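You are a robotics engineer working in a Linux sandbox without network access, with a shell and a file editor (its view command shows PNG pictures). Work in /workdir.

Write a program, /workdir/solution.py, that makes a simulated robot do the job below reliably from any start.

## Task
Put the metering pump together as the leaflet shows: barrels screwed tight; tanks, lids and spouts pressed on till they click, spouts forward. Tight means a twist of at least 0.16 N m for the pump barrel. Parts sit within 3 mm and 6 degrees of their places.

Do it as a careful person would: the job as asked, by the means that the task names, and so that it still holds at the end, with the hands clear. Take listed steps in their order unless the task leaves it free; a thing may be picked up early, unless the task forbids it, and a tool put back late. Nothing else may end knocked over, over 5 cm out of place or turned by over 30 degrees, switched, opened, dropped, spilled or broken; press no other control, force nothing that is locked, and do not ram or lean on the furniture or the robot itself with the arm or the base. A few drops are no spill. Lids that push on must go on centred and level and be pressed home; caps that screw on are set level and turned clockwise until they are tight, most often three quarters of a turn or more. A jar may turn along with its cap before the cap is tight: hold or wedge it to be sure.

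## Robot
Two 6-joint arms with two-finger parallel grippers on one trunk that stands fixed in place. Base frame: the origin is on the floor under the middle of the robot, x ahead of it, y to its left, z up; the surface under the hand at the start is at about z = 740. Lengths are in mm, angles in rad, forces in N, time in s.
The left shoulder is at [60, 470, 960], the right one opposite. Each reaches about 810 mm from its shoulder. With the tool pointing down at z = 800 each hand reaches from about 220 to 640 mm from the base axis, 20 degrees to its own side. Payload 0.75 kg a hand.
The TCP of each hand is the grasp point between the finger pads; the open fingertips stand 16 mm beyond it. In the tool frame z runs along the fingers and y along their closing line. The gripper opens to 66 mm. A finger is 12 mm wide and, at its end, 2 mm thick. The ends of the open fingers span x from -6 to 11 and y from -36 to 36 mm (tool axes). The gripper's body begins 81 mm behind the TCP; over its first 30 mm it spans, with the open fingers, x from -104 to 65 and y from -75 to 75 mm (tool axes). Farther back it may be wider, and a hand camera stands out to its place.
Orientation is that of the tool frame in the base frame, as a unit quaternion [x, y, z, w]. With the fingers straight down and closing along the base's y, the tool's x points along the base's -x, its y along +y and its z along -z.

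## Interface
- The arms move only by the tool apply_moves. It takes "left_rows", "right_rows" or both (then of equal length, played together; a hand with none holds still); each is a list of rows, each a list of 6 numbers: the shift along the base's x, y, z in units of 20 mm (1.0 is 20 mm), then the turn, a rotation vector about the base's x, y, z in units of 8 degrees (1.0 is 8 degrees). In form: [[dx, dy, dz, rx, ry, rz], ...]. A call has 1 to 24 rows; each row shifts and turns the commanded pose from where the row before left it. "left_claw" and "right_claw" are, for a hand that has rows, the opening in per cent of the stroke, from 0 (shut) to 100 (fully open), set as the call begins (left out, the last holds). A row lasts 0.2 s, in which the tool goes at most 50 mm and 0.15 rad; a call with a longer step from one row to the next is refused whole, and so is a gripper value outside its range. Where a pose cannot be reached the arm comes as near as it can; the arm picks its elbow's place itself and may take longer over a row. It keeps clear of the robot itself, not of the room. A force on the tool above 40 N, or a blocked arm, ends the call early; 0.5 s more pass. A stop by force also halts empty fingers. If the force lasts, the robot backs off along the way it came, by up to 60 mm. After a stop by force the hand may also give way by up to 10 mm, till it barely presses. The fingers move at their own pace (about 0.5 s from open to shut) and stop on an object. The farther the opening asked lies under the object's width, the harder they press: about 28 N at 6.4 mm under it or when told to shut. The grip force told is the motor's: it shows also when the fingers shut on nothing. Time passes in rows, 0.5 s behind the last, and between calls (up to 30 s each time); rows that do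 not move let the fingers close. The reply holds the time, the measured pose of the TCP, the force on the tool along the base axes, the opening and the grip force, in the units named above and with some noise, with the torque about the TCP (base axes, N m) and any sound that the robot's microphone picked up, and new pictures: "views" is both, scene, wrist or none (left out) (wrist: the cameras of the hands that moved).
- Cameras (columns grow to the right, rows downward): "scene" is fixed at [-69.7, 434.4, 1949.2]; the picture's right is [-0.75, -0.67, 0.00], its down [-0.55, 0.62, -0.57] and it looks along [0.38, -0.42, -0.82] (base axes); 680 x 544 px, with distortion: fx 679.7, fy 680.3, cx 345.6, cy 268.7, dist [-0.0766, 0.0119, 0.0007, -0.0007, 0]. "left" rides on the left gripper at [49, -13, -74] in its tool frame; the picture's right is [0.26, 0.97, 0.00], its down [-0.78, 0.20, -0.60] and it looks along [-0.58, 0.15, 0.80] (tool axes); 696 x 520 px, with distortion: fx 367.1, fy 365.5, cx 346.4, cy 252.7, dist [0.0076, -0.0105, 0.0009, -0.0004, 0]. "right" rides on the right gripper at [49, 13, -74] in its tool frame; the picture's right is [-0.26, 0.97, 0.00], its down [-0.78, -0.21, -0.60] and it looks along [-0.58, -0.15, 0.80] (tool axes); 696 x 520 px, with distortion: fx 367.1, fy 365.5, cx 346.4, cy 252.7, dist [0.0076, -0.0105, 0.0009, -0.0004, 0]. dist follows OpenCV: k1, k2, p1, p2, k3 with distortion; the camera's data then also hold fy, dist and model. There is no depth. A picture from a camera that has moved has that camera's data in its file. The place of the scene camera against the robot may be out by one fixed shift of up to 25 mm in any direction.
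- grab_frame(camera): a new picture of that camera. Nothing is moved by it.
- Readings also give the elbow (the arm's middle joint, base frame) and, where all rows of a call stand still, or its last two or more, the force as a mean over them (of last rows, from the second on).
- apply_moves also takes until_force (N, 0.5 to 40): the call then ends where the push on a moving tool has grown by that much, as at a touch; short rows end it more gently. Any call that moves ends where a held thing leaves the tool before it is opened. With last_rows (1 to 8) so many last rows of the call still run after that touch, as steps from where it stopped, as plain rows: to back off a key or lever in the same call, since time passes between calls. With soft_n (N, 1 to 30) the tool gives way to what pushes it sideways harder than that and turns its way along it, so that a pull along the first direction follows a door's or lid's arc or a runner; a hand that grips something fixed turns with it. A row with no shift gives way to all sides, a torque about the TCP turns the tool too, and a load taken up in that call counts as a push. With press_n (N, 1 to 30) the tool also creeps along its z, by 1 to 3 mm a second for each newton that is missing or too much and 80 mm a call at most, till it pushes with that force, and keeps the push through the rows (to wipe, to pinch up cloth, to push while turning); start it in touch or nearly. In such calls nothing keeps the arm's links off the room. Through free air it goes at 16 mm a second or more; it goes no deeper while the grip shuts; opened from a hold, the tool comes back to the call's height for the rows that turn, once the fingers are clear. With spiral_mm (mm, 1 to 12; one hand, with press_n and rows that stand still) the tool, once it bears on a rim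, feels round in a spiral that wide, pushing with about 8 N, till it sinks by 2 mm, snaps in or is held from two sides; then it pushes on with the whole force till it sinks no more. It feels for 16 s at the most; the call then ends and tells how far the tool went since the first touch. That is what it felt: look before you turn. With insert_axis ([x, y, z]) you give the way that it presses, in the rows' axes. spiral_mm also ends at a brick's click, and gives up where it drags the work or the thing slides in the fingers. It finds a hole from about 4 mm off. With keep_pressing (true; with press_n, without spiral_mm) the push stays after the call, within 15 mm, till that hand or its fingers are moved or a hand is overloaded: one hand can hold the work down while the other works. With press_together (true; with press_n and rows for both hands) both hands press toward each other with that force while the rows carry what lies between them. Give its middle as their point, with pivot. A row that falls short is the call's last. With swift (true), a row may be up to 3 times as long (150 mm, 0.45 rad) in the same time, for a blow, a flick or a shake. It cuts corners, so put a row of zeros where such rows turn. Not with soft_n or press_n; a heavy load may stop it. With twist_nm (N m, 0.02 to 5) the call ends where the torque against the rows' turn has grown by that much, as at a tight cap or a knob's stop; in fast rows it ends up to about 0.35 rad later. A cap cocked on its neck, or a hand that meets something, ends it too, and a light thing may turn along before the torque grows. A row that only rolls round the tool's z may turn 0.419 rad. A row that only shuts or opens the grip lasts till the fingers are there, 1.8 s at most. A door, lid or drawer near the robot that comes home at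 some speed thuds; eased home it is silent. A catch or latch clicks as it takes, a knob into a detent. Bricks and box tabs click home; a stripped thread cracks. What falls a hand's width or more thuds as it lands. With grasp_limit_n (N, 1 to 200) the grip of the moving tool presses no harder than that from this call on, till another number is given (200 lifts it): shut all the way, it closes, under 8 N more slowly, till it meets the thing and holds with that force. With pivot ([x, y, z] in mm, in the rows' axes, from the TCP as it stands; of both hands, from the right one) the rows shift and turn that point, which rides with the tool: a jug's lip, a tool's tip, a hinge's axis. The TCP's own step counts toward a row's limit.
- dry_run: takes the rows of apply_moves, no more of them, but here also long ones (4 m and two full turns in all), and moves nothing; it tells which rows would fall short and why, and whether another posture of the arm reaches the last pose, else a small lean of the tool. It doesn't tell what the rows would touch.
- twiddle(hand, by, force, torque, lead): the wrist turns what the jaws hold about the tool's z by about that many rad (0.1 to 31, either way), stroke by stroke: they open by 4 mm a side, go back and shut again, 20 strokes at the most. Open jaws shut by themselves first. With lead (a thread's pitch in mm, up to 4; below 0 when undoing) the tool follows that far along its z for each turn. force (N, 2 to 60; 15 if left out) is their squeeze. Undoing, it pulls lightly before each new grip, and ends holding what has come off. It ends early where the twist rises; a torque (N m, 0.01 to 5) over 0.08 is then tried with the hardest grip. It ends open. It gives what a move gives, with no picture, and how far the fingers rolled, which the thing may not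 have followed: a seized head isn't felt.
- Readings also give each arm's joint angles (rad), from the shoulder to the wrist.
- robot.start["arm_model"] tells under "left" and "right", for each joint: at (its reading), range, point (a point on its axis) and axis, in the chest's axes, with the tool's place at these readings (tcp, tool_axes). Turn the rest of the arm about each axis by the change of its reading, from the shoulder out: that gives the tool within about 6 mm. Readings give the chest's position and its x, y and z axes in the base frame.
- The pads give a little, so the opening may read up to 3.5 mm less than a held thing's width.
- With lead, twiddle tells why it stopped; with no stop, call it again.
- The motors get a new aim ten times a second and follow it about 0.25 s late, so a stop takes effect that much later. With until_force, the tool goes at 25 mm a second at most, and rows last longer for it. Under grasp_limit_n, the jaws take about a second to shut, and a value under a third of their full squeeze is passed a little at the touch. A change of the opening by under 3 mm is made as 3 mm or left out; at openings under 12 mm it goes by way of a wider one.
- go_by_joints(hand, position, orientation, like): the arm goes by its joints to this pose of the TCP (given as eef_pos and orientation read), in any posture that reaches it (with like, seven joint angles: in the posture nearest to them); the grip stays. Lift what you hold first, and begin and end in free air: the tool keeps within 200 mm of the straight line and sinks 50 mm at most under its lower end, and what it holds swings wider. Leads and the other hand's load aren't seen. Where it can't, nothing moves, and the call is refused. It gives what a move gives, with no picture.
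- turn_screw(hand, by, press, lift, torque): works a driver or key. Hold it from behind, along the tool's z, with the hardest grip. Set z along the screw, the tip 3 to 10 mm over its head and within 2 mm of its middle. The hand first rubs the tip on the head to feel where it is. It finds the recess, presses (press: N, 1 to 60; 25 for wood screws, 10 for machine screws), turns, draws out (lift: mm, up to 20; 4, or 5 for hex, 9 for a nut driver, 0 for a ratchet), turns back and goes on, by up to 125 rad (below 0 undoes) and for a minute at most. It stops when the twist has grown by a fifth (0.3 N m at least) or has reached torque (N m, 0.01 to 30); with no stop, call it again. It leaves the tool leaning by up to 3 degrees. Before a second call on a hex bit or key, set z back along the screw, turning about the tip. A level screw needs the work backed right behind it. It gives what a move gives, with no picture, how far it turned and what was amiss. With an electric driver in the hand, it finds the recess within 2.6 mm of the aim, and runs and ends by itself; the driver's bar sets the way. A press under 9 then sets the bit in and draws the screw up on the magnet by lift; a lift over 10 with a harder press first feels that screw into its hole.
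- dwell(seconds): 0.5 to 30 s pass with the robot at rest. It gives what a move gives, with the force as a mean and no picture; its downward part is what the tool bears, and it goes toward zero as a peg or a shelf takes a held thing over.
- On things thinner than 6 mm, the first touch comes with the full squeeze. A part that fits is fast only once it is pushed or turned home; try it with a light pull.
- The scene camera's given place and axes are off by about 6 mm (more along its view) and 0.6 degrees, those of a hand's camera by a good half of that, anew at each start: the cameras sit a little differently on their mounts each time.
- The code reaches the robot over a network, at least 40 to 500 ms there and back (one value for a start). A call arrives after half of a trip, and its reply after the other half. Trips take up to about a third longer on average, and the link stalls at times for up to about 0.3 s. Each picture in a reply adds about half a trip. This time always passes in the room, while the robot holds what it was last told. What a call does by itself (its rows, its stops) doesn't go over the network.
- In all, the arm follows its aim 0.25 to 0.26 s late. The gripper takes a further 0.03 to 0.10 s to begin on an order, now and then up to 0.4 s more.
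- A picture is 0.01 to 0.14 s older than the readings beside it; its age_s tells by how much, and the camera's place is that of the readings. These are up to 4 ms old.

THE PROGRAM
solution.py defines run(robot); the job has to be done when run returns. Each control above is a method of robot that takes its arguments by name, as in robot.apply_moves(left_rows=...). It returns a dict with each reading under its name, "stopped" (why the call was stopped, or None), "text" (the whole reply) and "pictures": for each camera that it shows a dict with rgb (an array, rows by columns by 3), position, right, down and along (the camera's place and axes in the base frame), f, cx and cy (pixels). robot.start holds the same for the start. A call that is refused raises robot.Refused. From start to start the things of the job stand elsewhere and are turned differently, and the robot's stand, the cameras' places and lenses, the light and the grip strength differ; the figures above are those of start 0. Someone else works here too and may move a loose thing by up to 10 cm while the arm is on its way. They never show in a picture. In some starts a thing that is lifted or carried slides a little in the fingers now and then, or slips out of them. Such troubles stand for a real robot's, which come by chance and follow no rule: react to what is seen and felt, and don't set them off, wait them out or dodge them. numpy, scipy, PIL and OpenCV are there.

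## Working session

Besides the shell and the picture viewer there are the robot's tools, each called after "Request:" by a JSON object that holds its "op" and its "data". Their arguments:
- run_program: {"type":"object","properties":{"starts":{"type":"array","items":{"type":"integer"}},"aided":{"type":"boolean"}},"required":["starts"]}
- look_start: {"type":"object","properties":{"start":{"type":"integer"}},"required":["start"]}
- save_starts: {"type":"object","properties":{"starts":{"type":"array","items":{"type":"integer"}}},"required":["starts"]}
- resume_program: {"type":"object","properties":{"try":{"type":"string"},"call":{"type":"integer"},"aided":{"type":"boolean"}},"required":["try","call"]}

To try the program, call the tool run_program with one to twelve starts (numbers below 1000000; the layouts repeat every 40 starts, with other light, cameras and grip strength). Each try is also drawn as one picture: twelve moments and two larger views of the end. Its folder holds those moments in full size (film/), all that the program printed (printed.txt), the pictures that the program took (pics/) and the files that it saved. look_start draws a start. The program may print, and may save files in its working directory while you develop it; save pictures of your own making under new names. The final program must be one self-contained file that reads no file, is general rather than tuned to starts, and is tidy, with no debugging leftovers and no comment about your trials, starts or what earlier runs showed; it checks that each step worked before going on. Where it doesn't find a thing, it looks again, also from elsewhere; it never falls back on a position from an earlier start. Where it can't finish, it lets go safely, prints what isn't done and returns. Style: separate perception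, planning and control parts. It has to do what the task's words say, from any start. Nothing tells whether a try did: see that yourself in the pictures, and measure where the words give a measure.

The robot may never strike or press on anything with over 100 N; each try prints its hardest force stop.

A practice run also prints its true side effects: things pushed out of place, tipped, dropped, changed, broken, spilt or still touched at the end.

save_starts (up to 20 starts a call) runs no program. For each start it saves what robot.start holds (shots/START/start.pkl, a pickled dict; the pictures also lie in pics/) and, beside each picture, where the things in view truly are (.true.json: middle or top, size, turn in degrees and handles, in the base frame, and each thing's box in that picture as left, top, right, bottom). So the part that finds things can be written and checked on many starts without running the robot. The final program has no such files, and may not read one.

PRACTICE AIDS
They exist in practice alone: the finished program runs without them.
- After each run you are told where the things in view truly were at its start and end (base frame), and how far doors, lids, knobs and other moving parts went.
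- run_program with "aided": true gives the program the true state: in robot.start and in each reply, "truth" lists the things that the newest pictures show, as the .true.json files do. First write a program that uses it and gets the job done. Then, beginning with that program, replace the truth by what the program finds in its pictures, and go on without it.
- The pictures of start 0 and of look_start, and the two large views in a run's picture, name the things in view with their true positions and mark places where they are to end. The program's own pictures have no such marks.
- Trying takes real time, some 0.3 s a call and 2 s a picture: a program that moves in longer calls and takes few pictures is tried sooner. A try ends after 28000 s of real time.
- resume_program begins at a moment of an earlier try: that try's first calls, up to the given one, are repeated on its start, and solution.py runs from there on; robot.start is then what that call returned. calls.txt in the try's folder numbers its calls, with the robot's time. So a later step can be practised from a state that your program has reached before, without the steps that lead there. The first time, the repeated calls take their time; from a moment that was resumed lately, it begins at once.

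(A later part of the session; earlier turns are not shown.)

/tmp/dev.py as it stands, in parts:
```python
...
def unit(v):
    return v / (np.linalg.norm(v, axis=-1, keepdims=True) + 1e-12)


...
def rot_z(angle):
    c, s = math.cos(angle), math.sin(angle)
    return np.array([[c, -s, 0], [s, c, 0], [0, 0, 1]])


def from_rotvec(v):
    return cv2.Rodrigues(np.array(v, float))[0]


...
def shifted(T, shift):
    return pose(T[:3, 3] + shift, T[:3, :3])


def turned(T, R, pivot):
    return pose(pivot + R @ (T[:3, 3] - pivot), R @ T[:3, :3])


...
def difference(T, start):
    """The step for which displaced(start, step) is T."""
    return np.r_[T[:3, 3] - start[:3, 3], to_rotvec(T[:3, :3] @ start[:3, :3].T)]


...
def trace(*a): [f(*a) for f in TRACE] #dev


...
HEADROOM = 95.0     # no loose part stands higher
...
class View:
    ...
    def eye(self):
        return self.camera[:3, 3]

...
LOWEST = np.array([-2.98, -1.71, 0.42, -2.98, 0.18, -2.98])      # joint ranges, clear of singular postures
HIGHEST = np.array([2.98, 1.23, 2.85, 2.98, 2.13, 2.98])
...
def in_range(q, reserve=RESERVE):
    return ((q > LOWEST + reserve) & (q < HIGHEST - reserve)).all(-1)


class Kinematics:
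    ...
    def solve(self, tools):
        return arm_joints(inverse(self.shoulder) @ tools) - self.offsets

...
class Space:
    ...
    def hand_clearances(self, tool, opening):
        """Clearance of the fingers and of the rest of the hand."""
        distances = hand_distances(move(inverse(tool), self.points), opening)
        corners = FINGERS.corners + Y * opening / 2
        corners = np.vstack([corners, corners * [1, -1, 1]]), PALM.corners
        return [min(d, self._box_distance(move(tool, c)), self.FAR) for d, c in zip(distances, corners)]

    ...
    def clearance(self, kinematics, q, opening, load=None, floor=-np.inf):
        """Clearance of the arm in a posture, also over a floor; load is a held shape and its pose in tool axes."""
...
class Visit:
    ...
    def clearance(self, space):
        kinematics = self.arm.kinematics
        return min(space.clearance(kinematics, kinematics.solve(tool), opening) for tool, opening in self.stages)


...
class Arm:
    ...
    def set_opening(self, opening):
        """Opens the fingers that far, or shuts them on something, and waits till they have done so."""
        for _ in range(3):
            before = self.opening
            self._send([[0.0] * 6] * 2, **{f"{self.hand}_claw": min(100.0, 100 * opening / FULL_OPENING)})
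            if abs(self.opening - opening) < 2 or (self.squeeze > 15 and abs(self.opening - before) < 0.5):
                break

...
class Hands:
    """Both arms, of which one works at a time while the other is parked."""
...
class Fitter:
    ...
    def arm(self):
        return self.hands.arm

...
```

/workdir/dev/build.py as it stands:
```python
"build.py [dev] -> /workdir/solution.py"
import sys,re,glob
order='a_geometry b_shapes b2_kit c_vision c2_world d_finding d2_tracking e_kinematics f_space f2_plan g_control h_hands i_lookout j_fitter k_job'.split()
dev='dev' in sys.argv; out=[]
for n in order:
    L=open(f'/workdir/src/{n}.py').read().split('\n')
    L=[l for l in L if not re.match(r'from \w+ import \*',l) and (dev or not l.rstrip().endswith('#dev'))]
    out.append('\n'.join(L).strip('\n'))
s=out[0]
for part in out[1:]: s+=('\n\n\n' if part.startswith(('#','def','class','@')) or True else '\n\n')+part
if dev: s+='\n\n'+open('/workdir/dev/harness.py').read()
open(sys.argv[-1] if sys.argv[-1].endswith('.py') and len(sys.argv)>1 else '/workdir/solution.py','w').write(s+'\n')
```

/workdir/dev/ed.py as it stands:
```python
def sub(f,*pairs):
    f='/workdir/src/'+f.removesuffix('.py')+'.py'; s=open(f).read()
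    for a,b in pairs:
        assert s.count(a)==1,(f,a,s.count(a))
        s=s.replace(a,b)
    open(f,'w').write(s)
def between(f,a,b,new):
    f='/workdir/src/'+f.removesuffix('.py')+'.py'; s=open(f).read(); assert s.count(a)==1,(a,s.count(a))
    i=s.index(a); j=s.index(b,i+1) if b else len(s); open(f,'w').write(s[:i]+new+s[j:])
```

```bash
cd /workdir; grep -v "#dev" src/c_vision.py; grep -v "#dev" src/d_finding.py | head -150
```

```text
from b2_kit import *
# =============================================================================================
# Perception: pictures, outlines and pose fitting
# =============================================================================================

BOARD_TINT = np.array([-0.22, -0.17])      # log(R/G) and log(B/G) of the board in white light
FINGER = [np.array(hull) for hull in (     # convex hulls in tool axes, y from the jaw's opening
    [(8.3, 0, 16), (-1.7, 0, 16), (8, 1, 16), (-1, 1, 16), (20, 6.5, -37), (19.4, 23.8, -36.4),
     (-27.7, 7.5, -58.9), (-9, 20, -25), (3, 9.2, -59.4)],
    [(20, 6.3, -39), (25.5, 26, -43.3), (27, 9, -48), (28.1, 25, -47.7), (30, 10, -56), (28, 24.9, -54.5),
     (27, 11, -64), (20.4, 24.6, -62.1), (8, 11, -75), (5.7, 28.3, -72.3), (3, 7, -36), (3, 26, -36)])]
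FINGER_PLANES = [ConvexHull(hull).equations for hull in FINGER]
NEAR = 90.0         # nearer edges are searched for in coarser steps than pixels


class Lighting:
    """How the green board looks to one camera; it gives the white point and the exposure."""

    def __init__(self):
        self.tint, self.level = BOARD_TINT, math.log(100)

    def update(self, red, blue, level):
        green, warm = -0.8 * red - 0.6 * blue, 0.6 * red - 0.8 * blue
        board = (green > 0.16) & (green < 0.5) & (np.abs(warm) < 0.3) & (level > math.log(45))
        if board.mean() > 0.03:
            self.tint = np.array([np.median(red[board]), np.median(blue[board])])
            self.level = np.median(level[board])


def material_maps(rgb, lighting):
    """For each pixel, how well it matches each material (0 to 1)."""
    logs = np.log(cv2.GaussianBlur(rgb.astype(np.float32), (0, 0), 0.8) + 8)
    red, blue, level = logs[..., 0] - logs[..., 1], logs[..., 2] - logs[..., 1], logs.max(2)
    lighting.update(red[::4, ::4], blue[::4, ::4], level[::4, ::4])
    white = (lighting.tint - BOARD_TINT).astype(np.float32)
    red, blue, level = red - white[0], blue - white[1], level - np.float32(lighting.level)
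    maps = np.zeros((STEEL + 1, *level.shape), np.float32)
    maps[BLUE] = ramp(blue, 0.10, 0.26) * ramp(-red, 0.05, 0.2)
    maps[RED] = ramp(red + 0.6 * blue, 0.14, 0.32)
    maps[BRASS] = ramp(-blue - np.maximum(red, 0), 0.27, 0.45)
    rest = np.clip(1 - maps.sum(0), 0, 1)
    maps[WOOD] = rest * ramp(0.6 * red - 0.8 * blue, 0.2, 0.34)
    maps[GREEN] = (rest - maps[WOOD]) * ramp(-0.8 * red - 0.6 * blue, 0.10, 0.19) * ramp(level, -1.3, -0.9)
    neutral = rest - maps[WOOD] - maps[GREEN]
    maps[BLACK] = np.maximum(neutral * ramp(-level, 0.15, 0.55), ramp(-level, 1.0, 1.4))
    maps[WHITE] = neutral * ramp(level, -0.3, 0.1)
    maps[GREY] = neutral * ramp(level, -0.9, -0.5)
    maps[STEEL] = maps[GREY]
    return maps


class View:
    """One picture with the best known pose of its camera."""

    def __init__(self, picture, camera, lighting):
        self.rgb = np.ascontiguousarray(picture["rgb"], np.uint8)
        self.size = np.array(self.rgb.shape[1::-1])
        self.focal = np.array([picture["f"], picture.get("fy", picture["f"])])
        self.middle = np.array([picture["cx"], picture["cy"]])
        self.lens = np.array(picture.get("dist", np.zeros(5)), float)
        self.camera = camera
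        self.maps = (material_maps(self.rgb, lighting) * 255).astype(np.uint8)
        self.free = np.ones(self.rgb.shape[:2], np.uint8)
        self.hand = None        # the tool's pose and the opening, if the fingers show

    @property
    def eye(self):
        return self.camera[:3, 3]

    def project(self, points):
        local = (points - self.eye) @ self.camera[:3, :3]
        flat = np.clip(local[..., :2] / np.maximum(local[..., 2:], 1e-3), -30, 30)
        return (flat + self._bend(np.clip(flat, -1.1, 1.1))) * self.focal + self.middle

    def rays(self, pixels):
        bent = (pixels - self.middle) / self.focal
        flat = bent - self._bend(bent - self._bend(bent))
        return unit(np.c_[flat, np.ones(len(flat))]) @ self.camera[:3, :3].T

    def _bend(self, flat):
        k1, k2, p1, p2, k3 = self.lens
        x, y = flat[..., 0], flat[..., 1]
        r2 = x * x + y * y
        radial = r2 * (k1 + r2 * (k2 + r2 * k3))
        return np.stack([x * radial + 2 * p1 * x * y + p2 * (r2 + 2 * x * x),
                         y * radial + 2 * p2 * x * y + p1 * (r2 + 2 * y * y)], -1)

    def _index(self, pixels):
        at = np.clip(np.rint(pixels), 0, self.size - 1).astype(int)
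        return at[..., 1], at[..., 0]

    def sees(self, pixels, before_fingers=False):
        inside = ((pixels > 2) & (pixels < self.size - 3)).all(-1)
        return inside & ((self.free[self._index(pixels)] > 0) | before_fingers)

    def before_fingers(self, points):
        """Which points have a finger right behind them."""
        meets = np.full(len(points), np.inf)
        if self.hand and np.linalg.norm(points - self.eye, axis=1).min() < NEAR:
            local = move(inverse(self.hand[0]), np.vstack([self.eye, points]))
            for planes, side in itertools.product(FINGER_PLANES, (1, -1)):
                beyond = (local * [1, side, 1] - Y * self.hand[1] / 2) @ planes[:, :3].T + planes[:, 3] - 0.7
                slope = beyond[1:] - beyond[0] + 1e-12
                enter = np.where(slope < 0, -beyond[0] / slope, 0).max(1)
                leave = np.where(slope > 0, -beyond[0] / slope, np.inf).min(1)
                meets = np.minimum(meets, np.where(enter < leave, enter, np.inf))
        return np.isfinite(meets) & (meets > 1.03)

    def match(self, material, pixels):
        return self.maps[(material, *self._index(pixels))] / np.float32(255)

    def brightness(self, pixels):
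        return np.log(self.rgb[self._index(pixels)].mean(-1) + 8)

    def finger_rims(self, tool, opening):
        """For each piece of the fingers, the corners on its outline: in tool axes and in the picture."""
        for hull, side in itertools.product(FINGER, (1, -1)):
            corners = (hull + Y * opening / 2) * [1, side, 1]
            pixels = self.project(move(tool, corners))
            rim = cv2.convexHull(pixels.astype(np.float32), returnPoints=False)[:, 0]
            yield corners[rim], pixels[rim]

    def hide_fingers(self, tool, opening, margin=3):
        self.hand, self.free[:] = (tool, opening), 1
        for _, pixels in self.finger_rims(tool, opening):
            cv2.fillConvexPoly(self.free, np.rint(pixels).astype(np.int32), 0)
        self.free = cv2.erode(self.free, np.ones((2 * margin + 1, 2 * margin + 1), np.uint8))


def cast(scene, eye, rays):
    """Depth, material, body and piece that each ray meets in a list of (shape, pose)."""
    depth = np.full(len(rays), np.inf)
    material, body, piece = np.full(len(rays), UNKNOWN), np.full(len(rays), -1), np.full(len(rays), -1)
    for k, (shape, T) in enumerate(scene):
        to_centre = move(T, shape.centre) - eye
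        near = np.flatnonzero(to_centre @ to_centre - (rays @ to_centre) ** 2 < (shape.bound + 1) ** 2)
        if len(near):
            reach, hit = shape.cast(move(inverse(T), eye), rays[near] @ T[:3, :3])
            first = reach < depth[near]
            near, hit = near[first], hit[first]
            depth[near], material[near], body[near], piece[near] = reach[first], shape.material[hit], k, hit
    return depth, material, body, piece


@dataclass
class Outline:
    points: np.ndarray      # in the shape's frame
    pixels: np.ndarray
    normals: np.ndarray     # steps in the picture that point out of the piece
    inner: np.ndarray       # materials on both sides
    outer: np.ndarray
    weight: np.ndarray
    before_fingers: np.ndarray


def visible_outline(view, shape, T, others):
    """The edges of a shape that should show in a view as borders between materials."""
    points, steps, pieces = shape.edges(move(inverse(T), view.eye))
    pixels = view.project(move(T, points))
    tangents = view.project(move(T, points + steps * 0.01)) - pixels
    front = view.before_fingers(move(T, points))
    keep = view.sees(pixels, front)
    points, pixels, tangents, pieces, front = (a[keep] for a in (points, pixels, tangents * 100, pieces, front))
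    normals = unit(tangents[:, ::-1] * [1, -1])
    probes = np.vstack([pixels, pixels + normals * 0.8, pixels - normals * 0.8])
    depth, material, body, piece = (
        a.reshape(3, -1) for a in cast([(shape, T), *others], view.eye, view.rays(probes)))
    material[front & (body != 0)] = BLACK
    own, distance = (body == 0) & (piece == pieces), np.linalg.norm(move(T, points) - view.eye, axis=1)
    keep = (own[1] != own[2]) & (material[1] != material[2]) & (depth[0] > distance - 1.5)
    coarseness = np.maximum(NEAR / distance, 1)
    normals *= np.where(own[1], -coarseness, coarseness)[:, None]
    inner, outer = np.where(own[1], material[1:], material[:0:-1])
    weight = np.minimum(np.linalg.norm(tangents, axis=1) / 4 / coarseness, 1)
    return Outline(*(a[keep] for a in (points, pixels, normals, inner, outer, weight, front)))


def find_edges(view, outline, reach):
    """Offset of the best matching edge along each normal (in its steps), and how clear it is (0 to 1)."""
    offsets = np.arange(-reach - 4, reach + 5)
    probes = outline.pixels[:, None] + outline.normals[:, None] * offsets[:, None]
    tangents = outline.normals[:, None, ::-1] * [1, -1]
    colours = np.mean([cv2.remap(view.rgb, (probes + tangents * k).astype(np.float32), None, cv2.INTER_LINEAR)
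                       for k in (-1, 0, 1)], 0, np.float32)

    def at(values, shift):
        return values[:, 4 + shift:len(offsets) - 4 + shift]

    def sides(material):
        match = view.match(material[:, None], probes)
        return (at(match, -2) + at(match, -3)) / 2, (at(match, 2) + at(match, 3)) / 2

    step = (at(colours, 1) - at(colours, -1)) + 0.4 * (at(colours, 2) - at(colours, -2))
    slope = np.linalg.norm(step, axis=2)
    (inner_in, inner_out), (outer_in, outer_out) = sides(outline.inner), sides(outline.outer)
    contrast = np.clip(np.maximum(inner_in - inner_out, (outer_out - outer_in) * (0.5 + inner_in / 2)), 0, 1)
    darker_inside = (outline.inner == BLACK) * 1 - (outline.outer == BLACK)
    possible = at(view.sees(probes, outline.before_fingers[:, None]), 0) & (darker_inside[:, None] * step.sum(2) >= 0)
    strong = slope ** 2 / (slope ** 2 + 35 ** 2)
    clear = (0.7 * contrast * slope / (slope + 15) + 0.3 * strong) * possible
    clear[:, 1:-1] *= (slope[:, 1:-1] >= slope[:, :-2]) & (slope[:, 1:-1] >= slope[:, 2:])
    score = clear * np.exp(-0.5 * (offsets[4:-4] / reach) ** 2)
    best, rows = score[:, 1:-1].argmax(1) + 1, np.arange(len(score))
    before, peak, after = (slope[rows, best + k] for k in (-1, 0, 1))
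    fraction = np.clip(0.5 * (after - before) / np.maximum(2 * peak - before - after, 1e-3), -0.5, 0.5)
    return best - reach + fraction, clear[rows, best]


@dataclass
class Fit:
    pose: np.ndarray
    information: np.ndarray     # inverse covariance of a step about the shape's origin
    found: float                # weight of the edges that were found where the shape has them
    expected: float             # weight of the edges that should show

    @property
    def share(self):
        return self.found / max(self.expected, 1e-9)


def worth(fit):
    return fit.found * fit.share


def edge_equations(view, T, outline, reach):
    """Linear equations (rows, offsets, weights) that the edges of one view put on a step of T."""
    offsets, clear = find_edges(view, outline, reach)
    points = move(T, outline.points)
    slopes = np.stack([((view.project(points + axis * 0.01) - outline.pixels) * outline.normals).sum(1)
                       for axis in (X, Y, Z)], 1) * 100 / (outline.normals ** 2).sum(1, keepdims=True)
    return np.c_[slopes, np.cross(points - T[:3, 3], slopes)], offsets, outline.weight * ramp(clear, 0.03, 0.5)


def robust_step(rows, offsets, weights, prior, away, reach):
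    """Solves edge equations, with little heed to outliers, for a step and its information matrix."""
    step = np.zeros(len(prior))
    for scale in np.geomspace(reach, max(reach / 6, 0.5), 6):
        trust = weights / (1 + ((offsets - rows @ step) / scale) ** 2) ** 2 / max(scale, 1) ** 2
        information = (rows.T * trust) @ rows
        step = np.linalg.solve(information + prior, (rows.T * trust) @ offsets - prior @ away)
    return step, information


def fit_pose(views, shape, start, prior, others=(), reaches=(12, 8, 5, 3, 3), guess=None):
    """Moves a shape onto its edges in the views. The prior is an information matrix about start."""
    T, fit = start if guess is None else guess, Fit(start, np.zeros((6, 6)), 0.0, 0.0)
    for reach in reaches:
        outlines = [(view, visible_outline(view, shape, T, others)) for view in views]
        equations = [edge_equations(view, T, line, reach) for view, line in outlines if len(line.points)]
        if not equations:
            break
        rows, offsets, weights = map(np.concatenate, zip(*equations))
        step, information = robust_step(rows, offsets, weights, prior, difference(T, start), reach)
        T = displaced(T, step)
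        fit = Fit(T, information, float(weights[np.abs(offsets - rows @ step) < 1.2].sum()),
                  float(sum(line.weight.sum() for _, line in outlines)))
    return fit


def spread(shift, turn):
    """An information matrix from standard deviations (mm and degrees, one or three of each)."""
    return np.diag(np.r_[np.ones(3) * shift, np.radians(np.ones(3) * turn)] ** -2.0)


def spread_about(T, frame, shift, turn):
    """The same for a pose T, with the deviations given about the origin and the axes of another frame."""
    axes, lever = frame[:3, :3].T, frame[:3, 3] - T[:3, 3]
    change = np.block([[axes, axes @ np.cross(np.eye(3), lever).T], [0 * axes, axes]])
    return change.T @ spread(shift, turn) @ change


def finger_shift(view, tool, opening):
    """How far the open fingers are from where the tool's pose has them, in tool axes."""
    shift = np.zeros(3)
    for reach in (30, 16, 8, 4, 3):
        T, points, normals = tool @ pose(shift), [], []
        for corners, pixels in view.finger_rims(T, opening):
            points += [np.linspace(a, b, 24)[2:-2] for a, b in zip(corners, np.roll(corners, -1, 0))]
            normals.append(np.repeat(unit((np.roll(pixels, -1, 0) - pixels)[:, ::-1] * [1, -1]), 20, 0))
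        points, normals = np.vstack(points), np.vstack(normals)
        pixels = view.project(move(T, points))
        view.hide_fingers(T, opening, 0)
        keep = view.sees(pixels + 3 * normals)
        view.free[:] = 1
        same = np.ones(keep.sum(), int)
        outline = Outline(points[keep], pixels[keep], normals[keep], BLACK * same, UNKNOWN * same, 0.3 * same, same < 0)
        rows, offsets, weights = edge_equations(view, T, outline, reach)
        shift += robust_step(rows[:, :3] @ T[:3, :3], offsets, weights, np.eye(3) / 16, shift, reach)[0]
    return shift
from c2_world import *
# =============================================================================================
# Perception: finding things
# =============================================================================================


def search_base(view, height, middle, span, yaws):
    """The level pose, with the plate's top at a height, in which the base's coloured marks fit a view best."""
    cell, half = 3.0, 30
    marks = np.mgrid[-half:half + 1, -half:half + 1].reshape(2, -1).T * cell
    count = int(span / cell) + half
    ground = middle + np.mgrid[-count:count + 1, -count:count + 1].transpose(1, 2, 0) * cell
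    pixels = view.project(np.dstack([ground, np.full(ground.shape[:2], height)]))
    blue, red, green = (view.match(material, pixels) * view.sees(pixels) for material in (BLUE, RED, GREEN))
    best = (-np.inf, None)
    for yaw in yaws:
        points = np.c_[marks @ rot_z(yaw)[:2, :2], np.full(len(marks), PLATE_TOP)]
        seen = cast([(BASE, pose())], Z * 1e4, unit(points - Z * 1e4))[1].reshape(2 * half + 1, -1)
        plate = seen == GREY
        templates = (blue, (seen == BLUE) - 0.3 * plate), (red, (seen == RED) - 0.3 * plate), (green, -0.15 * plate)
        score = sum(cv2.matchTemplate(found.astype(np.float32), template.astype(np.float32), cv2.TM_CCORR)
                    for found, template in templates)
        row, column = np.unravel_index(score.argmax(), score.shape)
        share = score.max() / np.isin(seen, (BLUE, RED)).sum()
        if share > best[0]:
            best = share, pose([*ground[row + half, column + half], height - PLATE_TOP], rot_z(yaw))
    return best


def search_leaflet(views):
    """The pose of the leaflet's front, which stands behind the board and is brighter than what is around it."""
    along = np.linspace(-1, 1, 9)
    rim = np.array([(0, 200 * a, 0) for a in along] + [(0, 210 * s, 130 + 120 * a) for a in along for s in (1, -1)])
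    out = np.array([-Z] * 9 + [Y, -Y] * 9) * 6
    poses = np.array([pose([x, y, TABLE_TOP], rot_z(yaw) @ rot_y(LEAFLET_LEAN)) for x in range(200, 360, 8)
                      for y in range(-160, 161, 10) for yaw in np.radians(np.arange(-26, 27, 2))])
    inner, outer = ((rim + side * out) @ poses[:, :3, :3].transpose(0, 2, 1) + poses[:, None, :3, 3]
                    for side in (-1, 1))
    score = np.zeros(len(poses))
    for view in views:
        a, b = view.project(inner), view.project(outer)
        rise = np.clip(view.brightness(a) - view.brightness(b), -0.15, 0.15)
        score += (rise * view.match(WHITE, a) * view.sees(a) * view.sees(b)).sum(1)
    return fit_pose(views, LEAFLET, poses[score.argmax()], spread([8, 8, 1], [0.3, 1, 2]), [(BOARD, pose())])


@dataclass
class Sketch:
    """How a shape should look in a view, on a grid of pixels."""
    pixels: np.ndarray
    cell: float             # area of a cell of the grid (px)
    on: np.ndarray          # where the shape shows
    material: np.ndarray
    height: np.ndarray      # of the point that shows


def sketch(view, shape, T, others=()):
    corners = view.project(move(T, shape.edge_points[::3]))
    low, high = np.maximum(corners.min(0), 0), np.minimum(corners.max(0), view.size)
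    if (high <= low).any():
        return None
    step = max(1.0, math.sqrt((high - low).prod()) / 22)
    pixels = np.dstack(np.meshgrid(*(np.arange(a - 3 * step, b + 3 * step, step) for a, b in zip(low, high))))
    rays = view.rays(pixels.reshape(-1, 2))
    depth, material, body, _ = cast([(shape, T), *others], view.eye, rays)
    height = view.eye[2] + rays[:, 2] * np.where(body == 0, depth, 0)
    return Sketch(pixels, step ** 2, *(a.reshape(pixels.shape[:2]) for a in (body == 0, material, height)))


def likeness(views, kind, T, others, unseen=0.0):
    """How well the colours on and around a thing in a pose agree with the views (0 to 1).

    A thing whose own colour would be hidden gets the value unseen for that.
    """
    sums = np.zeros((3, 2))
    for view in views:
        drawn = sketch(view, kind.shape, T, others)
        if drawn is None:
            continue
        seen, coloured = view.sees(drawn.pixels), drawn.material == kind.colour
        colour, green = view.match(kind.colour, drawn.pixels), view.match(GREEN, drawn.pixels)
        near, beyond = (cv2.dilate(drawn.on.astype(np.uint8), np.ones((size, size))) > 0 for size in (3, 7))
        for k, (where, agreement) in enumerate(((drawn.on & coloured, colour), (drawn.on & ~coloured, 1 - green),
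                                                (beyond & ~near & ~coloured, 1 - colour))):
            sums[k] += agreement[where & seen].sum(), (where & seen).sum()
    colour, rest, around = (sums[:, 0] + [10 * unseen, 1, 1]) / (sums[:, 1] + [10, 1, 1])
    return colour * (0.4 + 0.6 * rest) * around


def ground_under(point, bodies):
    """The height of the table, the board, the rack or the base under a point."""
    grounds = [body for body in bodies if body[0] in (TABLE, BOARD, RACK.shape, BASE)]
    return max(300 - cast(grounds, point * [1, 1, 0] + 300 * Z, -Z[None])[0][0], TABLE_TOP)


def facing(views, point, count=5):
    """The nearest views that have a point in sight."""
    return sorted((view for view in views if view.sees(view.project(point))),
                  key=lambda view: np.linalg.norm(view.eye - point))[:count]


def point_at(view, pixel, height):
    ray = view.rays(pixel[None])[0]
    return view.eye + np.multiply.outer((height - view.eye[2]) / ray[2], ray)


def strange_patches(views, colour, bodies):
    """Patches of a colour that show against the ground, in more than one view: (view, middle, area)."""
    patches, places = [], []
    plain = np.array([shape in (BOARD, TABLE, RACK.shape) for shape, _ in bodies] + [False])
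    for view in views:
        _, labels, stats, middles = cv2.connectedComponentsWithStats((view.maps[colour] > 110) * view.free)
        for label in np.flatnonzero(stats[1:, 4] >= 12) + 1:
            pixels = np.argwhere(labels == label)[::stats[label, 4] // 12, ::-1]
            rays = view.rays(pixels)
            depth, material, body, _ = cast(bodies, view.eye, rays)
            on_plate = (material == GREY) & (np.abs(view.eye[2] + depth * rays[:, 2] - PLATE_TOP) < 2)
            if rays[:, 2].max() > -0.35 or ((plain[body] | on_plate) & (material != colour)).mean() < 0.5:
                continue
            inmost = pixels[np.linalg.norm(pixels - middles[label], axis=1).argmin()]
            points = point_at(view, inmost, np.arange(TABLE_TOP, 100, 3))
            seen, same = np.zeros((2, len(points)))
            for other in views:
                at = other.project(points)
                seen, same = seen + other.sees(at), same + other.sees(at) * other.match(colour, at)
            support = (same - 1) / np.maximum(seen - 1, 1) * (np.abs(points[:, :2] - [60, 0]) < [290, 560]).all(1)
            if support.max() > 0.3:
                patches.append((view, middles[label], stats[label, 4]))
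                places.append(points[support.argmax()])
    order = sorted(range(len(patches)), key=lambda k: -patches[k][2])
    return [patches[k] for rank, k in enumerate(order)
            if sum(np.linalg.norm(places[k] - places[j]) < 15 for j in order[:rank]) < 4]


def guesses(view, middle, area, kind, attitudes, bodies):
    """Poses in which a thing would account for a patch of its colour."""
    grounds = {round(ground_under(point_at(view, middle, height), bodies)) for height in (-8, 15, 35)}
    if RACK.shape.top in grounds:
        grounds.add(0)      # the pistons stand in it, not on it
    for ground, attitude in itertools.product(grounds, attitudes):
        centre = move(attitude, kind.shape.centre)
        T = shifted(attitude, point_at(view, middle, ground + centre[2]) - centre)
        if not (drawn := sketch(view, kind.shape, T)):
            continue
        count, labels = cv2.connectedComponents((drawn.on & (drawn.material == kind.colour)).astype(np.uint8))
        for patch in (labels == label for label in range(1, count)):
            if 0.3 < area / (patch.sum() * drawn.cell) < 2.5:
                height = drawn.height[patch].mean()
                yield shifted(T, point_at(view, middle, height) - point_at(view, drawn.pixels[patch].mean(0), height))
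```

```bash
cd /workdir; cat > /tmp/e4.py <<'EOF'
import sys; sys.path.insert(0,'/workdir/dev')
from ed import *
between('f_space','def escape(','def hand_attitudes','''def escape(kinematics, space, start, opening, load=None):
    """Postures by which the hand winds its way out of a tight place and up over all loose parts; or None.

    The search goes by small steps: three kinds of shift, a turn about the vertical and a lean between the fingers.
    """
    tool, margin = kinematics.tool(start), min(space.clearance(kinematics, start, opening, load) - 2, 12)
    closing = unit(tool[:3, 1] * [1, 1, 0])
    shifts = 8 * np.array([Z, closing, np.cross(Z, closing)])
    steps = np.vstack([np.eye(5, dtype=int), -np.eye(5, dtype=int)])
    queue, seen = [(0.0, (0,) * 5, [start])], set()
    while queue and len(seen) < 4000:
        _, node, way = heapq.heappop(queue)
        if space.clearance(kinematics, way[-1], opening, load, HEADROOM) > 22 and in_range(way[-1]):
            return way[1:]
        for near in sorted(set(map(tuple, node + steps)) - seen):
            seen.add(near)
            shift, attitude = near[:3] @ shifts, rot_z(0.08 * near[3]) @ from_rotvec(0.08 * near[4] * closing)
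            q = kinematics.solve(shifted(turned(tool, attitude, tool[:3, 3]), shift))
            if in_range(q, -0.03) and np.abs(q - way[-1]).max() < 0.3 \\
                    and (gap := space.clearance(kinematics, q, opening, load)) > margin:
                strain = np.maximum(np.maximum(LOWEST - q, q - HIGHEST) + 0.2, 0).sum()
                heapq.heappush(queue, (2 * len(way) + 100 * strain - shift[2] - min(gap, 25), near, way + [q]))
    return None


''')
EOF
python /tmp/e4.py
cat >> dev/harness.py <<'EOF'
if os.path.exists('/workdir/dev/esctest.txt'):
    _route,_escape,_rests=route,escape,rest_stations
    def _lg(self,T):
        self.part.pose,self.part=T,None; self.arm.set_opening(self.grasp.opening)
    Hands.let_go=_lg
    def route(k,space,start,end,opening,load=None):
        if load is None and space.hand_clearances(k.tool(start),opening)[0]<10: return None
        return _route(k,space,start,end,opening,load)
    def escape(k,space,start,opening,load=None):
        way=_escape(k,space,start,opening,load)
        trace('TEST escape',start,way and (len(way),difference(k.tool(way[-1]),k.tool(start))*[1,1,1,57,57,57])); return way
    def rest_stations(w,p,ups): return [replace(s,cost=s.cost+8) for s in _rests(w,p,ups)]
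EOF
echo x > dev/esctest.txt; echo "barrel strainer" > dev/only.txt; python dev/build.py dev; python dev/build.py dev /tmp/dev.py; mv dev/esctest.txt dev/only.txt /tmp/; for r in 036_start128 036_start129 036_start137 036_start132; do timeout 300 python dev/t_esc2.py $r > /tmp/esc_$r.txt 2>&1 & done; wait; tail -qn 1 /tmp/esc_036_start1{28,29,37,32}.txt; mv /tmp/esctest.txt /tmp/only.txt dev/
```

```text
strainer None open right [ 0.15  1.14  0.57 -0.08  1.41 -2.19] gap 6.5 15 True 0.4 [ -7.43   6.56 102.1   -3.78  -2.74   0.51]
strainer None open left [-0.86  1.22  0.44 -0.22  1.47 -1.61] gap 6.5 17 True 0.4 [ -5.89   4.08 101.98  -2.05   3.62   8.65]
blue barrel None open right [ 1.21  1.12  0.64 -0.37  1.47 -1.4 ] gap 4.7 12 True 0.4 [ 2.57  1.17 87.54 -0.37 -0.5   4.83]
resin tank 1 open left [-0.76  0.95  0.74  0.12  1.51 -1.81] gap 4.4 8 True 0.3 [-0.53 -0.62 61.55  0.93  0.08 -0.83]
```

Request:
{"op": "run_program", "data": {"starts": [146,186,158,129], "aided": true}}

```text
start 146: the program ran to its end; ended at 1085 s after 547 calls; force stops 0; side effects: none; picture: runs/039_start146/film.png
truly, at the start (base frame, mm): strainer middle [490.0, -145.0, 767.0], turned 25.0 degrees; piston middle [370.0, -100.0, 795.0], turned 90.0 degrees; strainer middle [475.0, -287.0, 767.0], turned -123.0 degrees; piston middle [370.0, -160.0, 795.0], turned 90.0 degrees; yoke middle [513.0, 400.0, 770.0], turned 175.0 degrees; resin tank middle [507.0, 283.0, 797.0], turned 111.0 degrees; tank lid middle [619.0, 435.0, 759.0], turned -82.0 degrees; pump barrel middle [690.0, 288.0, 757.0], turned 89.0 degrees; spout middle [501.0, 501.0, 785.0], turned -112.0 degrees; hardener tank middle [426.0, -275.0, 797.0], turned -177.0 degrees; tank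 lid middle [512.0, -230.0, 759.0], turned -152.0 degrees; pump barrel middle [518.0, -53.0, 779.0], turned 120.0 degrees; spout middle [389.0, 416.0, 785.0], turned 48.0 degrees; pump base middle [435.0, 100.0, 770.0], turned -90.0 degrees; green carrying board middle [470.0, 100.0, 751.0], turned -90.0 degrees
truly, at the end (base frame, mm): strainer middle [487.0, 55.0, 797.0], turned -20.0 degrees; piston middle [370.0, -100.0, 795.0], turned 90.0 degrees; strainer middle [487.0, 145.0, 797.0], turned -1.0 degrees; piston middle [370.0, -160.0, 795.0], turned 90.0 degrees; yoke middle [513.0, 400.0, 770.0], turned 175.0 degrees; resin tank middle [507.0, 283.0, 797.0], turned 111.0 degrees; tank lid middle [619.0, 435.0, 759.0], turned -82.0 degrees; pump barrel middle [417.0, 145.0, 809.0], turned 37.0 degrees; spout middle [501.0, 501.0, 785.0], turned -112.0 degrees; hardener tank middle [426.0, -275.0, 797.0], turned -177.0 degrees; tank lid middle [512.0, -230.0, 759.0], turned -152.0 degrees; pump barrel middle [417.0, 55.0, 809.0], turned 150.0 degrees; spout middle [389.0, 416.0, 785.0], turned 48.0 degrees
The metering pump is assembled.

start 186: the program ran to its end; ended at 1075 s after 552 calls; force stops 0; side effects: none; picture: runs/039_start186/film.png
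truly, at the start (base frame, mm): strainer middle [490.0, -145.0, 767.0], turned 25.0 degrees; piston middle [370.0, -100.0, 795.0], turned 90.0 degrees; strainer middle [475.0, -287.0, 767.0], turned -123.0 degrees; piston middle [370.0, -160.0, 795.0], turned 90.0 degrees; yoke middle [513.0, 400.0, 770.0], turned 175.0 degrees; resin tank middle [507.0, 283.0, 797.0], turned 111.0 degrees; tank lid middle [619.0, 435.0, 759.0], turned -82.0 degrees; pump barrel middle [690.0, 288.0, 757.0], turned 89.0 degrees; spout middle [501.0, 501.0, 785.0], turned -112.0 degrees; hardener tank middle [426.0, -275.0, 797.0], turned -177.0 degrees; tank lid middle [512.0, -230.0, 759.0], turned -152.0 degrees; pump barrel middle [518.0, -53.0, 779.0], turned 120.0 degrees; spout middle [389.0, 416.0, 785.0], turned 48.0 degrees; pump base middle [435.0, 100.0, 770.0], turned -90.0 degrees; green carrying board middle [470.0, 100.0, 751.0], turned -90.0 degrees
truly, at the end (base frame, mm): strainer middle [487.0, 55.0, 797.0], turned -21.0 degrees; piston middle [370.0, -100.0, 795.0], turned 90.0 degrees; strainer middle [487.0, 145.0, 797.0], turned -2.0 degrees; piston middle [370.0, -160.0, 795.0], turned 90.0 degrees; yoke middle [513.0, 400.0, 770.0], turned 175.0 degrees; resin tank middle [507.0, 283.0, 797.0], turned 111.0 degrees; tank lid middle [619.0, 435.0, 759.0], turned -82.0 degrees; pump barrel middle [417.0, 145.0, 809.0], turned 36.0 degrees; spout middle [501.0, 501.0, 785.0], turned -112.0 degrees; hardener tank middle [426.0, -275.0, 797.0], turned -177.0 degrees; tank lid middle [512.0, -230.0, 759.0], turned -152.0 degrees; pump barrel middle [417.0, 55.0, 809.0], turned 150.0 degrees; spout middle [389.0, 416.0, 785.0], turned 48.0 degrees
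The metering pump is assembled.

start 158: the program ran to its end; ended at 1079 s after 537 calls; force stops 0; side effects: none; picture: runs/039_start158/film.png
truly, at the start (base frame, mm): strainer middle [647.0, -315.0, 757.0], turned -63.0 degrees; piston middle [370.0, -300.0, 795.0], turned 90.0 degrees; strainer middle [389.0, -265.0, 767.0], turned -164.0 degrees; piston middle [370.0, -360.0, 795.0], turned 90.0 degrees; yoke middle [470.0, 230.0, 770.0], turned -90.0 degrees; resin tank middle [560.0, 110.0, 797.0], turned -90.0 degrees; tank lid middle [597.0, 240.0, 759.0], turned -179.0 degrees; pump barrel middle [465.0, 100.0, 779.0], turned 90.0 degrees; spout middle [509.0, 127.0, 785.0], turned 0.0 degrees; hardener tank middle [578.0, -282.0, 797.0], turned -121.0 degrees; tank lid middle [479.0, -354.0, 759.0], turned 3.0 degrees; pump barrel middle [689.0, -334.0, 755.0], turned -95.0 degrees; spout middle [569.0, 168.0, 785.0], turned 80.0 degrees; pump base middle [435.0, -100.0, 770.0], turned -90.0 degrees; green carrying board middle [470.0, -100.0, 751.0], turned -90.0 degrees
truly, at the end (base frame, mm): strainer middle [487.0, -144.0, 797.0], turned -95.0 degrees; piston middle [370.0, -300.0, 795.0], turned 90.0 degrees; strainer middle [487.0, -54.0, 797.0], turned -59.0 degrees; piston middle [370.0, -360.0, 795.0], turned 90.0 degrees; yoke middle [470.0, 230.0, 770.0], turned -90.0 degrees; resin tank middle [560.0, 110.0, 797.0], turned -90.0 degrees; tank lid middle [597.0, 240.0, 759.0], turned -179.0 degrees; pump barrel middle [417.0, -55.0, 809.0], turned 105.0 degrees; spout middle [509.0, 127.0, 785.0], turned 0.0 degrees; hardener tank middle [578.0, -282.0, 797.0], turned -121.0 degrees; tank lid middle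 [479.0, -354.0, 759.0], turned 3.0 degrees; pump barrel middle [417.0, -145.0, 809.0], turned 19.0 degrees; spout middle [569.0, 168.0, 785.0], turned 80.0 degrees
The metering pump is assembled.

start 129: the program ran to its end; ended at 1042 s after 488 calls; force stops 0; side effects: none; picture: runs/039_start129/film.png
truly, at the start (base frame, mm): strainer middle [493.0, -216.0, 767.0], turned -179.0 degrees; piston middle [470.0, -250.0, 795.0], turned 90.0 degrees; strainer middle [504.0, -397.0, 767.0], turned -29.0 degrees; piston middle [470.0, -310.0, 795.0], turned 90.0 degrees; yoke middle [579.0, 312.0, 770.0], turned -84.0 degrees; resin tank middle [681.0, 122.0, 797.0], turned -21.0 degrees; tank lid middle [707.0, 323.0, 759.0], turned -11.0 degrees; pump barrel middle [514.0, 122.0, 779.0], turned 59.0 degrees; spout middle [464.0, 320.0, 785.0], turned -90.0 degrees; hardener tank middle [593.0, -313.0, 797.0], turned 175.0 degrees; tank lid middle [630.0, -382.0, 759.0], turned 176.0 degrees; pump barrel middle [715.0, -389.0, 779.0], turned -172.0 degrees; spout middle [511.0, 246.0, 785.0], turned -172.0 degrees; pump base middle [535.0, -50.0, 770.0], turned -90.0 degrees; green carrying board middle [570.0, -50.0, 751.0], turned -90.0 degrees
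truly, at the end (base frame, mm): piston middle [470.0, -250.0, 795.0], turned 90.0 degrees; strainer middle [587.0, -5.0, 797.0], turned 84.0 degrees; piston middle [470.0, -310.0, 795.0], turned 90.0 degrees; yoke middle [579.0, 312.0, 770.0], turned -84.0 degrees; tank lid middle [707.0, 323.0, 759.0], turned -11.0 degrees; pump barrel middle [517.0, -5.0, 809.0], turned 43.0 degrees; spout middle [464.0, 320.0, 785.0], turned -90.0 degrees; hardener tank middle [593.0, -313.0, 797.0], turned 175.0 degrees; tank lid middle [630.0, -382.0, 759.0], turned 176.0 degrees; pump barrel middle [517.0, -95.0, 809.0], turned -83.0 degrees; spout middle [511.0, 246.0, 785.0], turned -172.0 degrees
The metering pump is assembled.
```

```bash
cd /workdir && rm -f dev/esctest.txt dev/only.txt && python dev/build.py && awk 'length>120' solution.py; grep -nE "#dev|trace\(|truth" solution.py; wc -l solution.py; python -c "import ast;ast.parse(open('solution.py').read())" && cp solution.py dev/sol040.py; diff <(cat dev/sol037.py) solution.py | head -150
```

```text
50:    angle = math.atan2(math.hypot(*sine), (R.trace() - 1) / 2)
2588 solution.py
8a9
> import heapq
1292a1294,1318
> def escape(kinematics, space, start, opening, load=None):
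>     """Postures by which the hand winds its way out of a tight place and up over all loose parts; or None.
> 
>     The search goes by small steps: three kinds of shift, a turn about the vertical and a lean between the fingers.
>     """
>     tool, margin = kinematics.tool(start), min(space.clearance(kinematics, start, opening, load) - 2, 12)
>     closing = unit(tool[:3, 1] * [1, 1, 0])
>     shifts = 8 * np.array([Z, closing, np.cross(Z, closing)])
>     steps = np.vstack([np.eye(5, dtype=int), -np.eye(5, dtype=int)])
>     queue, seen = [(0.0, (0,) * 5, [start])], set()
>     while queue and len(seen) < 4000:
>         _, node, way = heapq.heappop(queue)
>         if space.clearance(kinematics, way[-1], opening, load, HEADROOM) > 22 and in_range(way[-1]):
>             return way[1:]
>         for near in sorted(set(map(tuple, node + steps)) - seen):
>             seen.add(near)
>             shift, attitude = near[:3] @ shifts, rot_z(0.08 * near[3]) @ from_rotvec(0.08 * near[4] * closing)
>             q = kinematics.solve(shifted(turned(tool, attitude, tool[:3, 3]), shift))
>             if in_range(q, -0.03) and np.abs(q - way[-1]).max() < 0.3 \
>                     and (gap := space.clearance(kinematics, q, opening, load)) > margin:
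>                 strain = np.maximum(np.maximum(LOWEST - q, q - HIGHEST) + 0.2, 0).sum()
>                 heapq.heappush(queue, (2 * len(way) + 100 * strain - shift[2] - min(gap, 25), near, way + [q]))
>     return None
> 
> 
1751c1777
<         """Lifts the TCP straight up. At the end of the arm's reach the hand leans over as far as it has to."""
---
>         """Lifts the TCP straight up, if the arm can. At the end of its reach the hand leans over for that."""
1756,1757c1782,1783
<                 return self.follow(path)
<         raise Trouble(f"the {self.hand} arm can rise no farther")
---
>                 self.follow(path)
>                 break
1847a1874,1876
>             if route_between(arm.q, arm.parked) is None \
>                     and (out := escape(arm.kinematics, space, arm.q, arm.opening, self.load)):
>                 arm.follow(out)
1950,1953c1979,1982
<     def let_go(self):
<         """Opens the fingers and draws back from the part."""
<         arm, part = self.arm, self.part
<         part.pose, self.part = self.held_pose, None
---
>     def let_go(self, T):
>         """Opens the fingers on the part, which is in a pose, and draws straight back if the arm can."""
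>         arm = self.arm
>         self.part.pose, self.part = T, None
1955c1984,1985
<         arm.glide(self.grasp.standoff(arm.tool))
---
>         if (path := line(arm.kinematics, arm.tool, self.grasp.standoff(arm.tool))) is not None:
>             arm.follow(path)
1960c1990
<             self.let_go()
---
>             self.let_go(self.held_pose)
2190,2191c2220
<         self.hands.let_go()
<         part.pose = goal
---
>         self.hands.let_go(goal)
2207c2236
<         hands.let_go()
---
>         hands.let_go(hands.held_pose)
```

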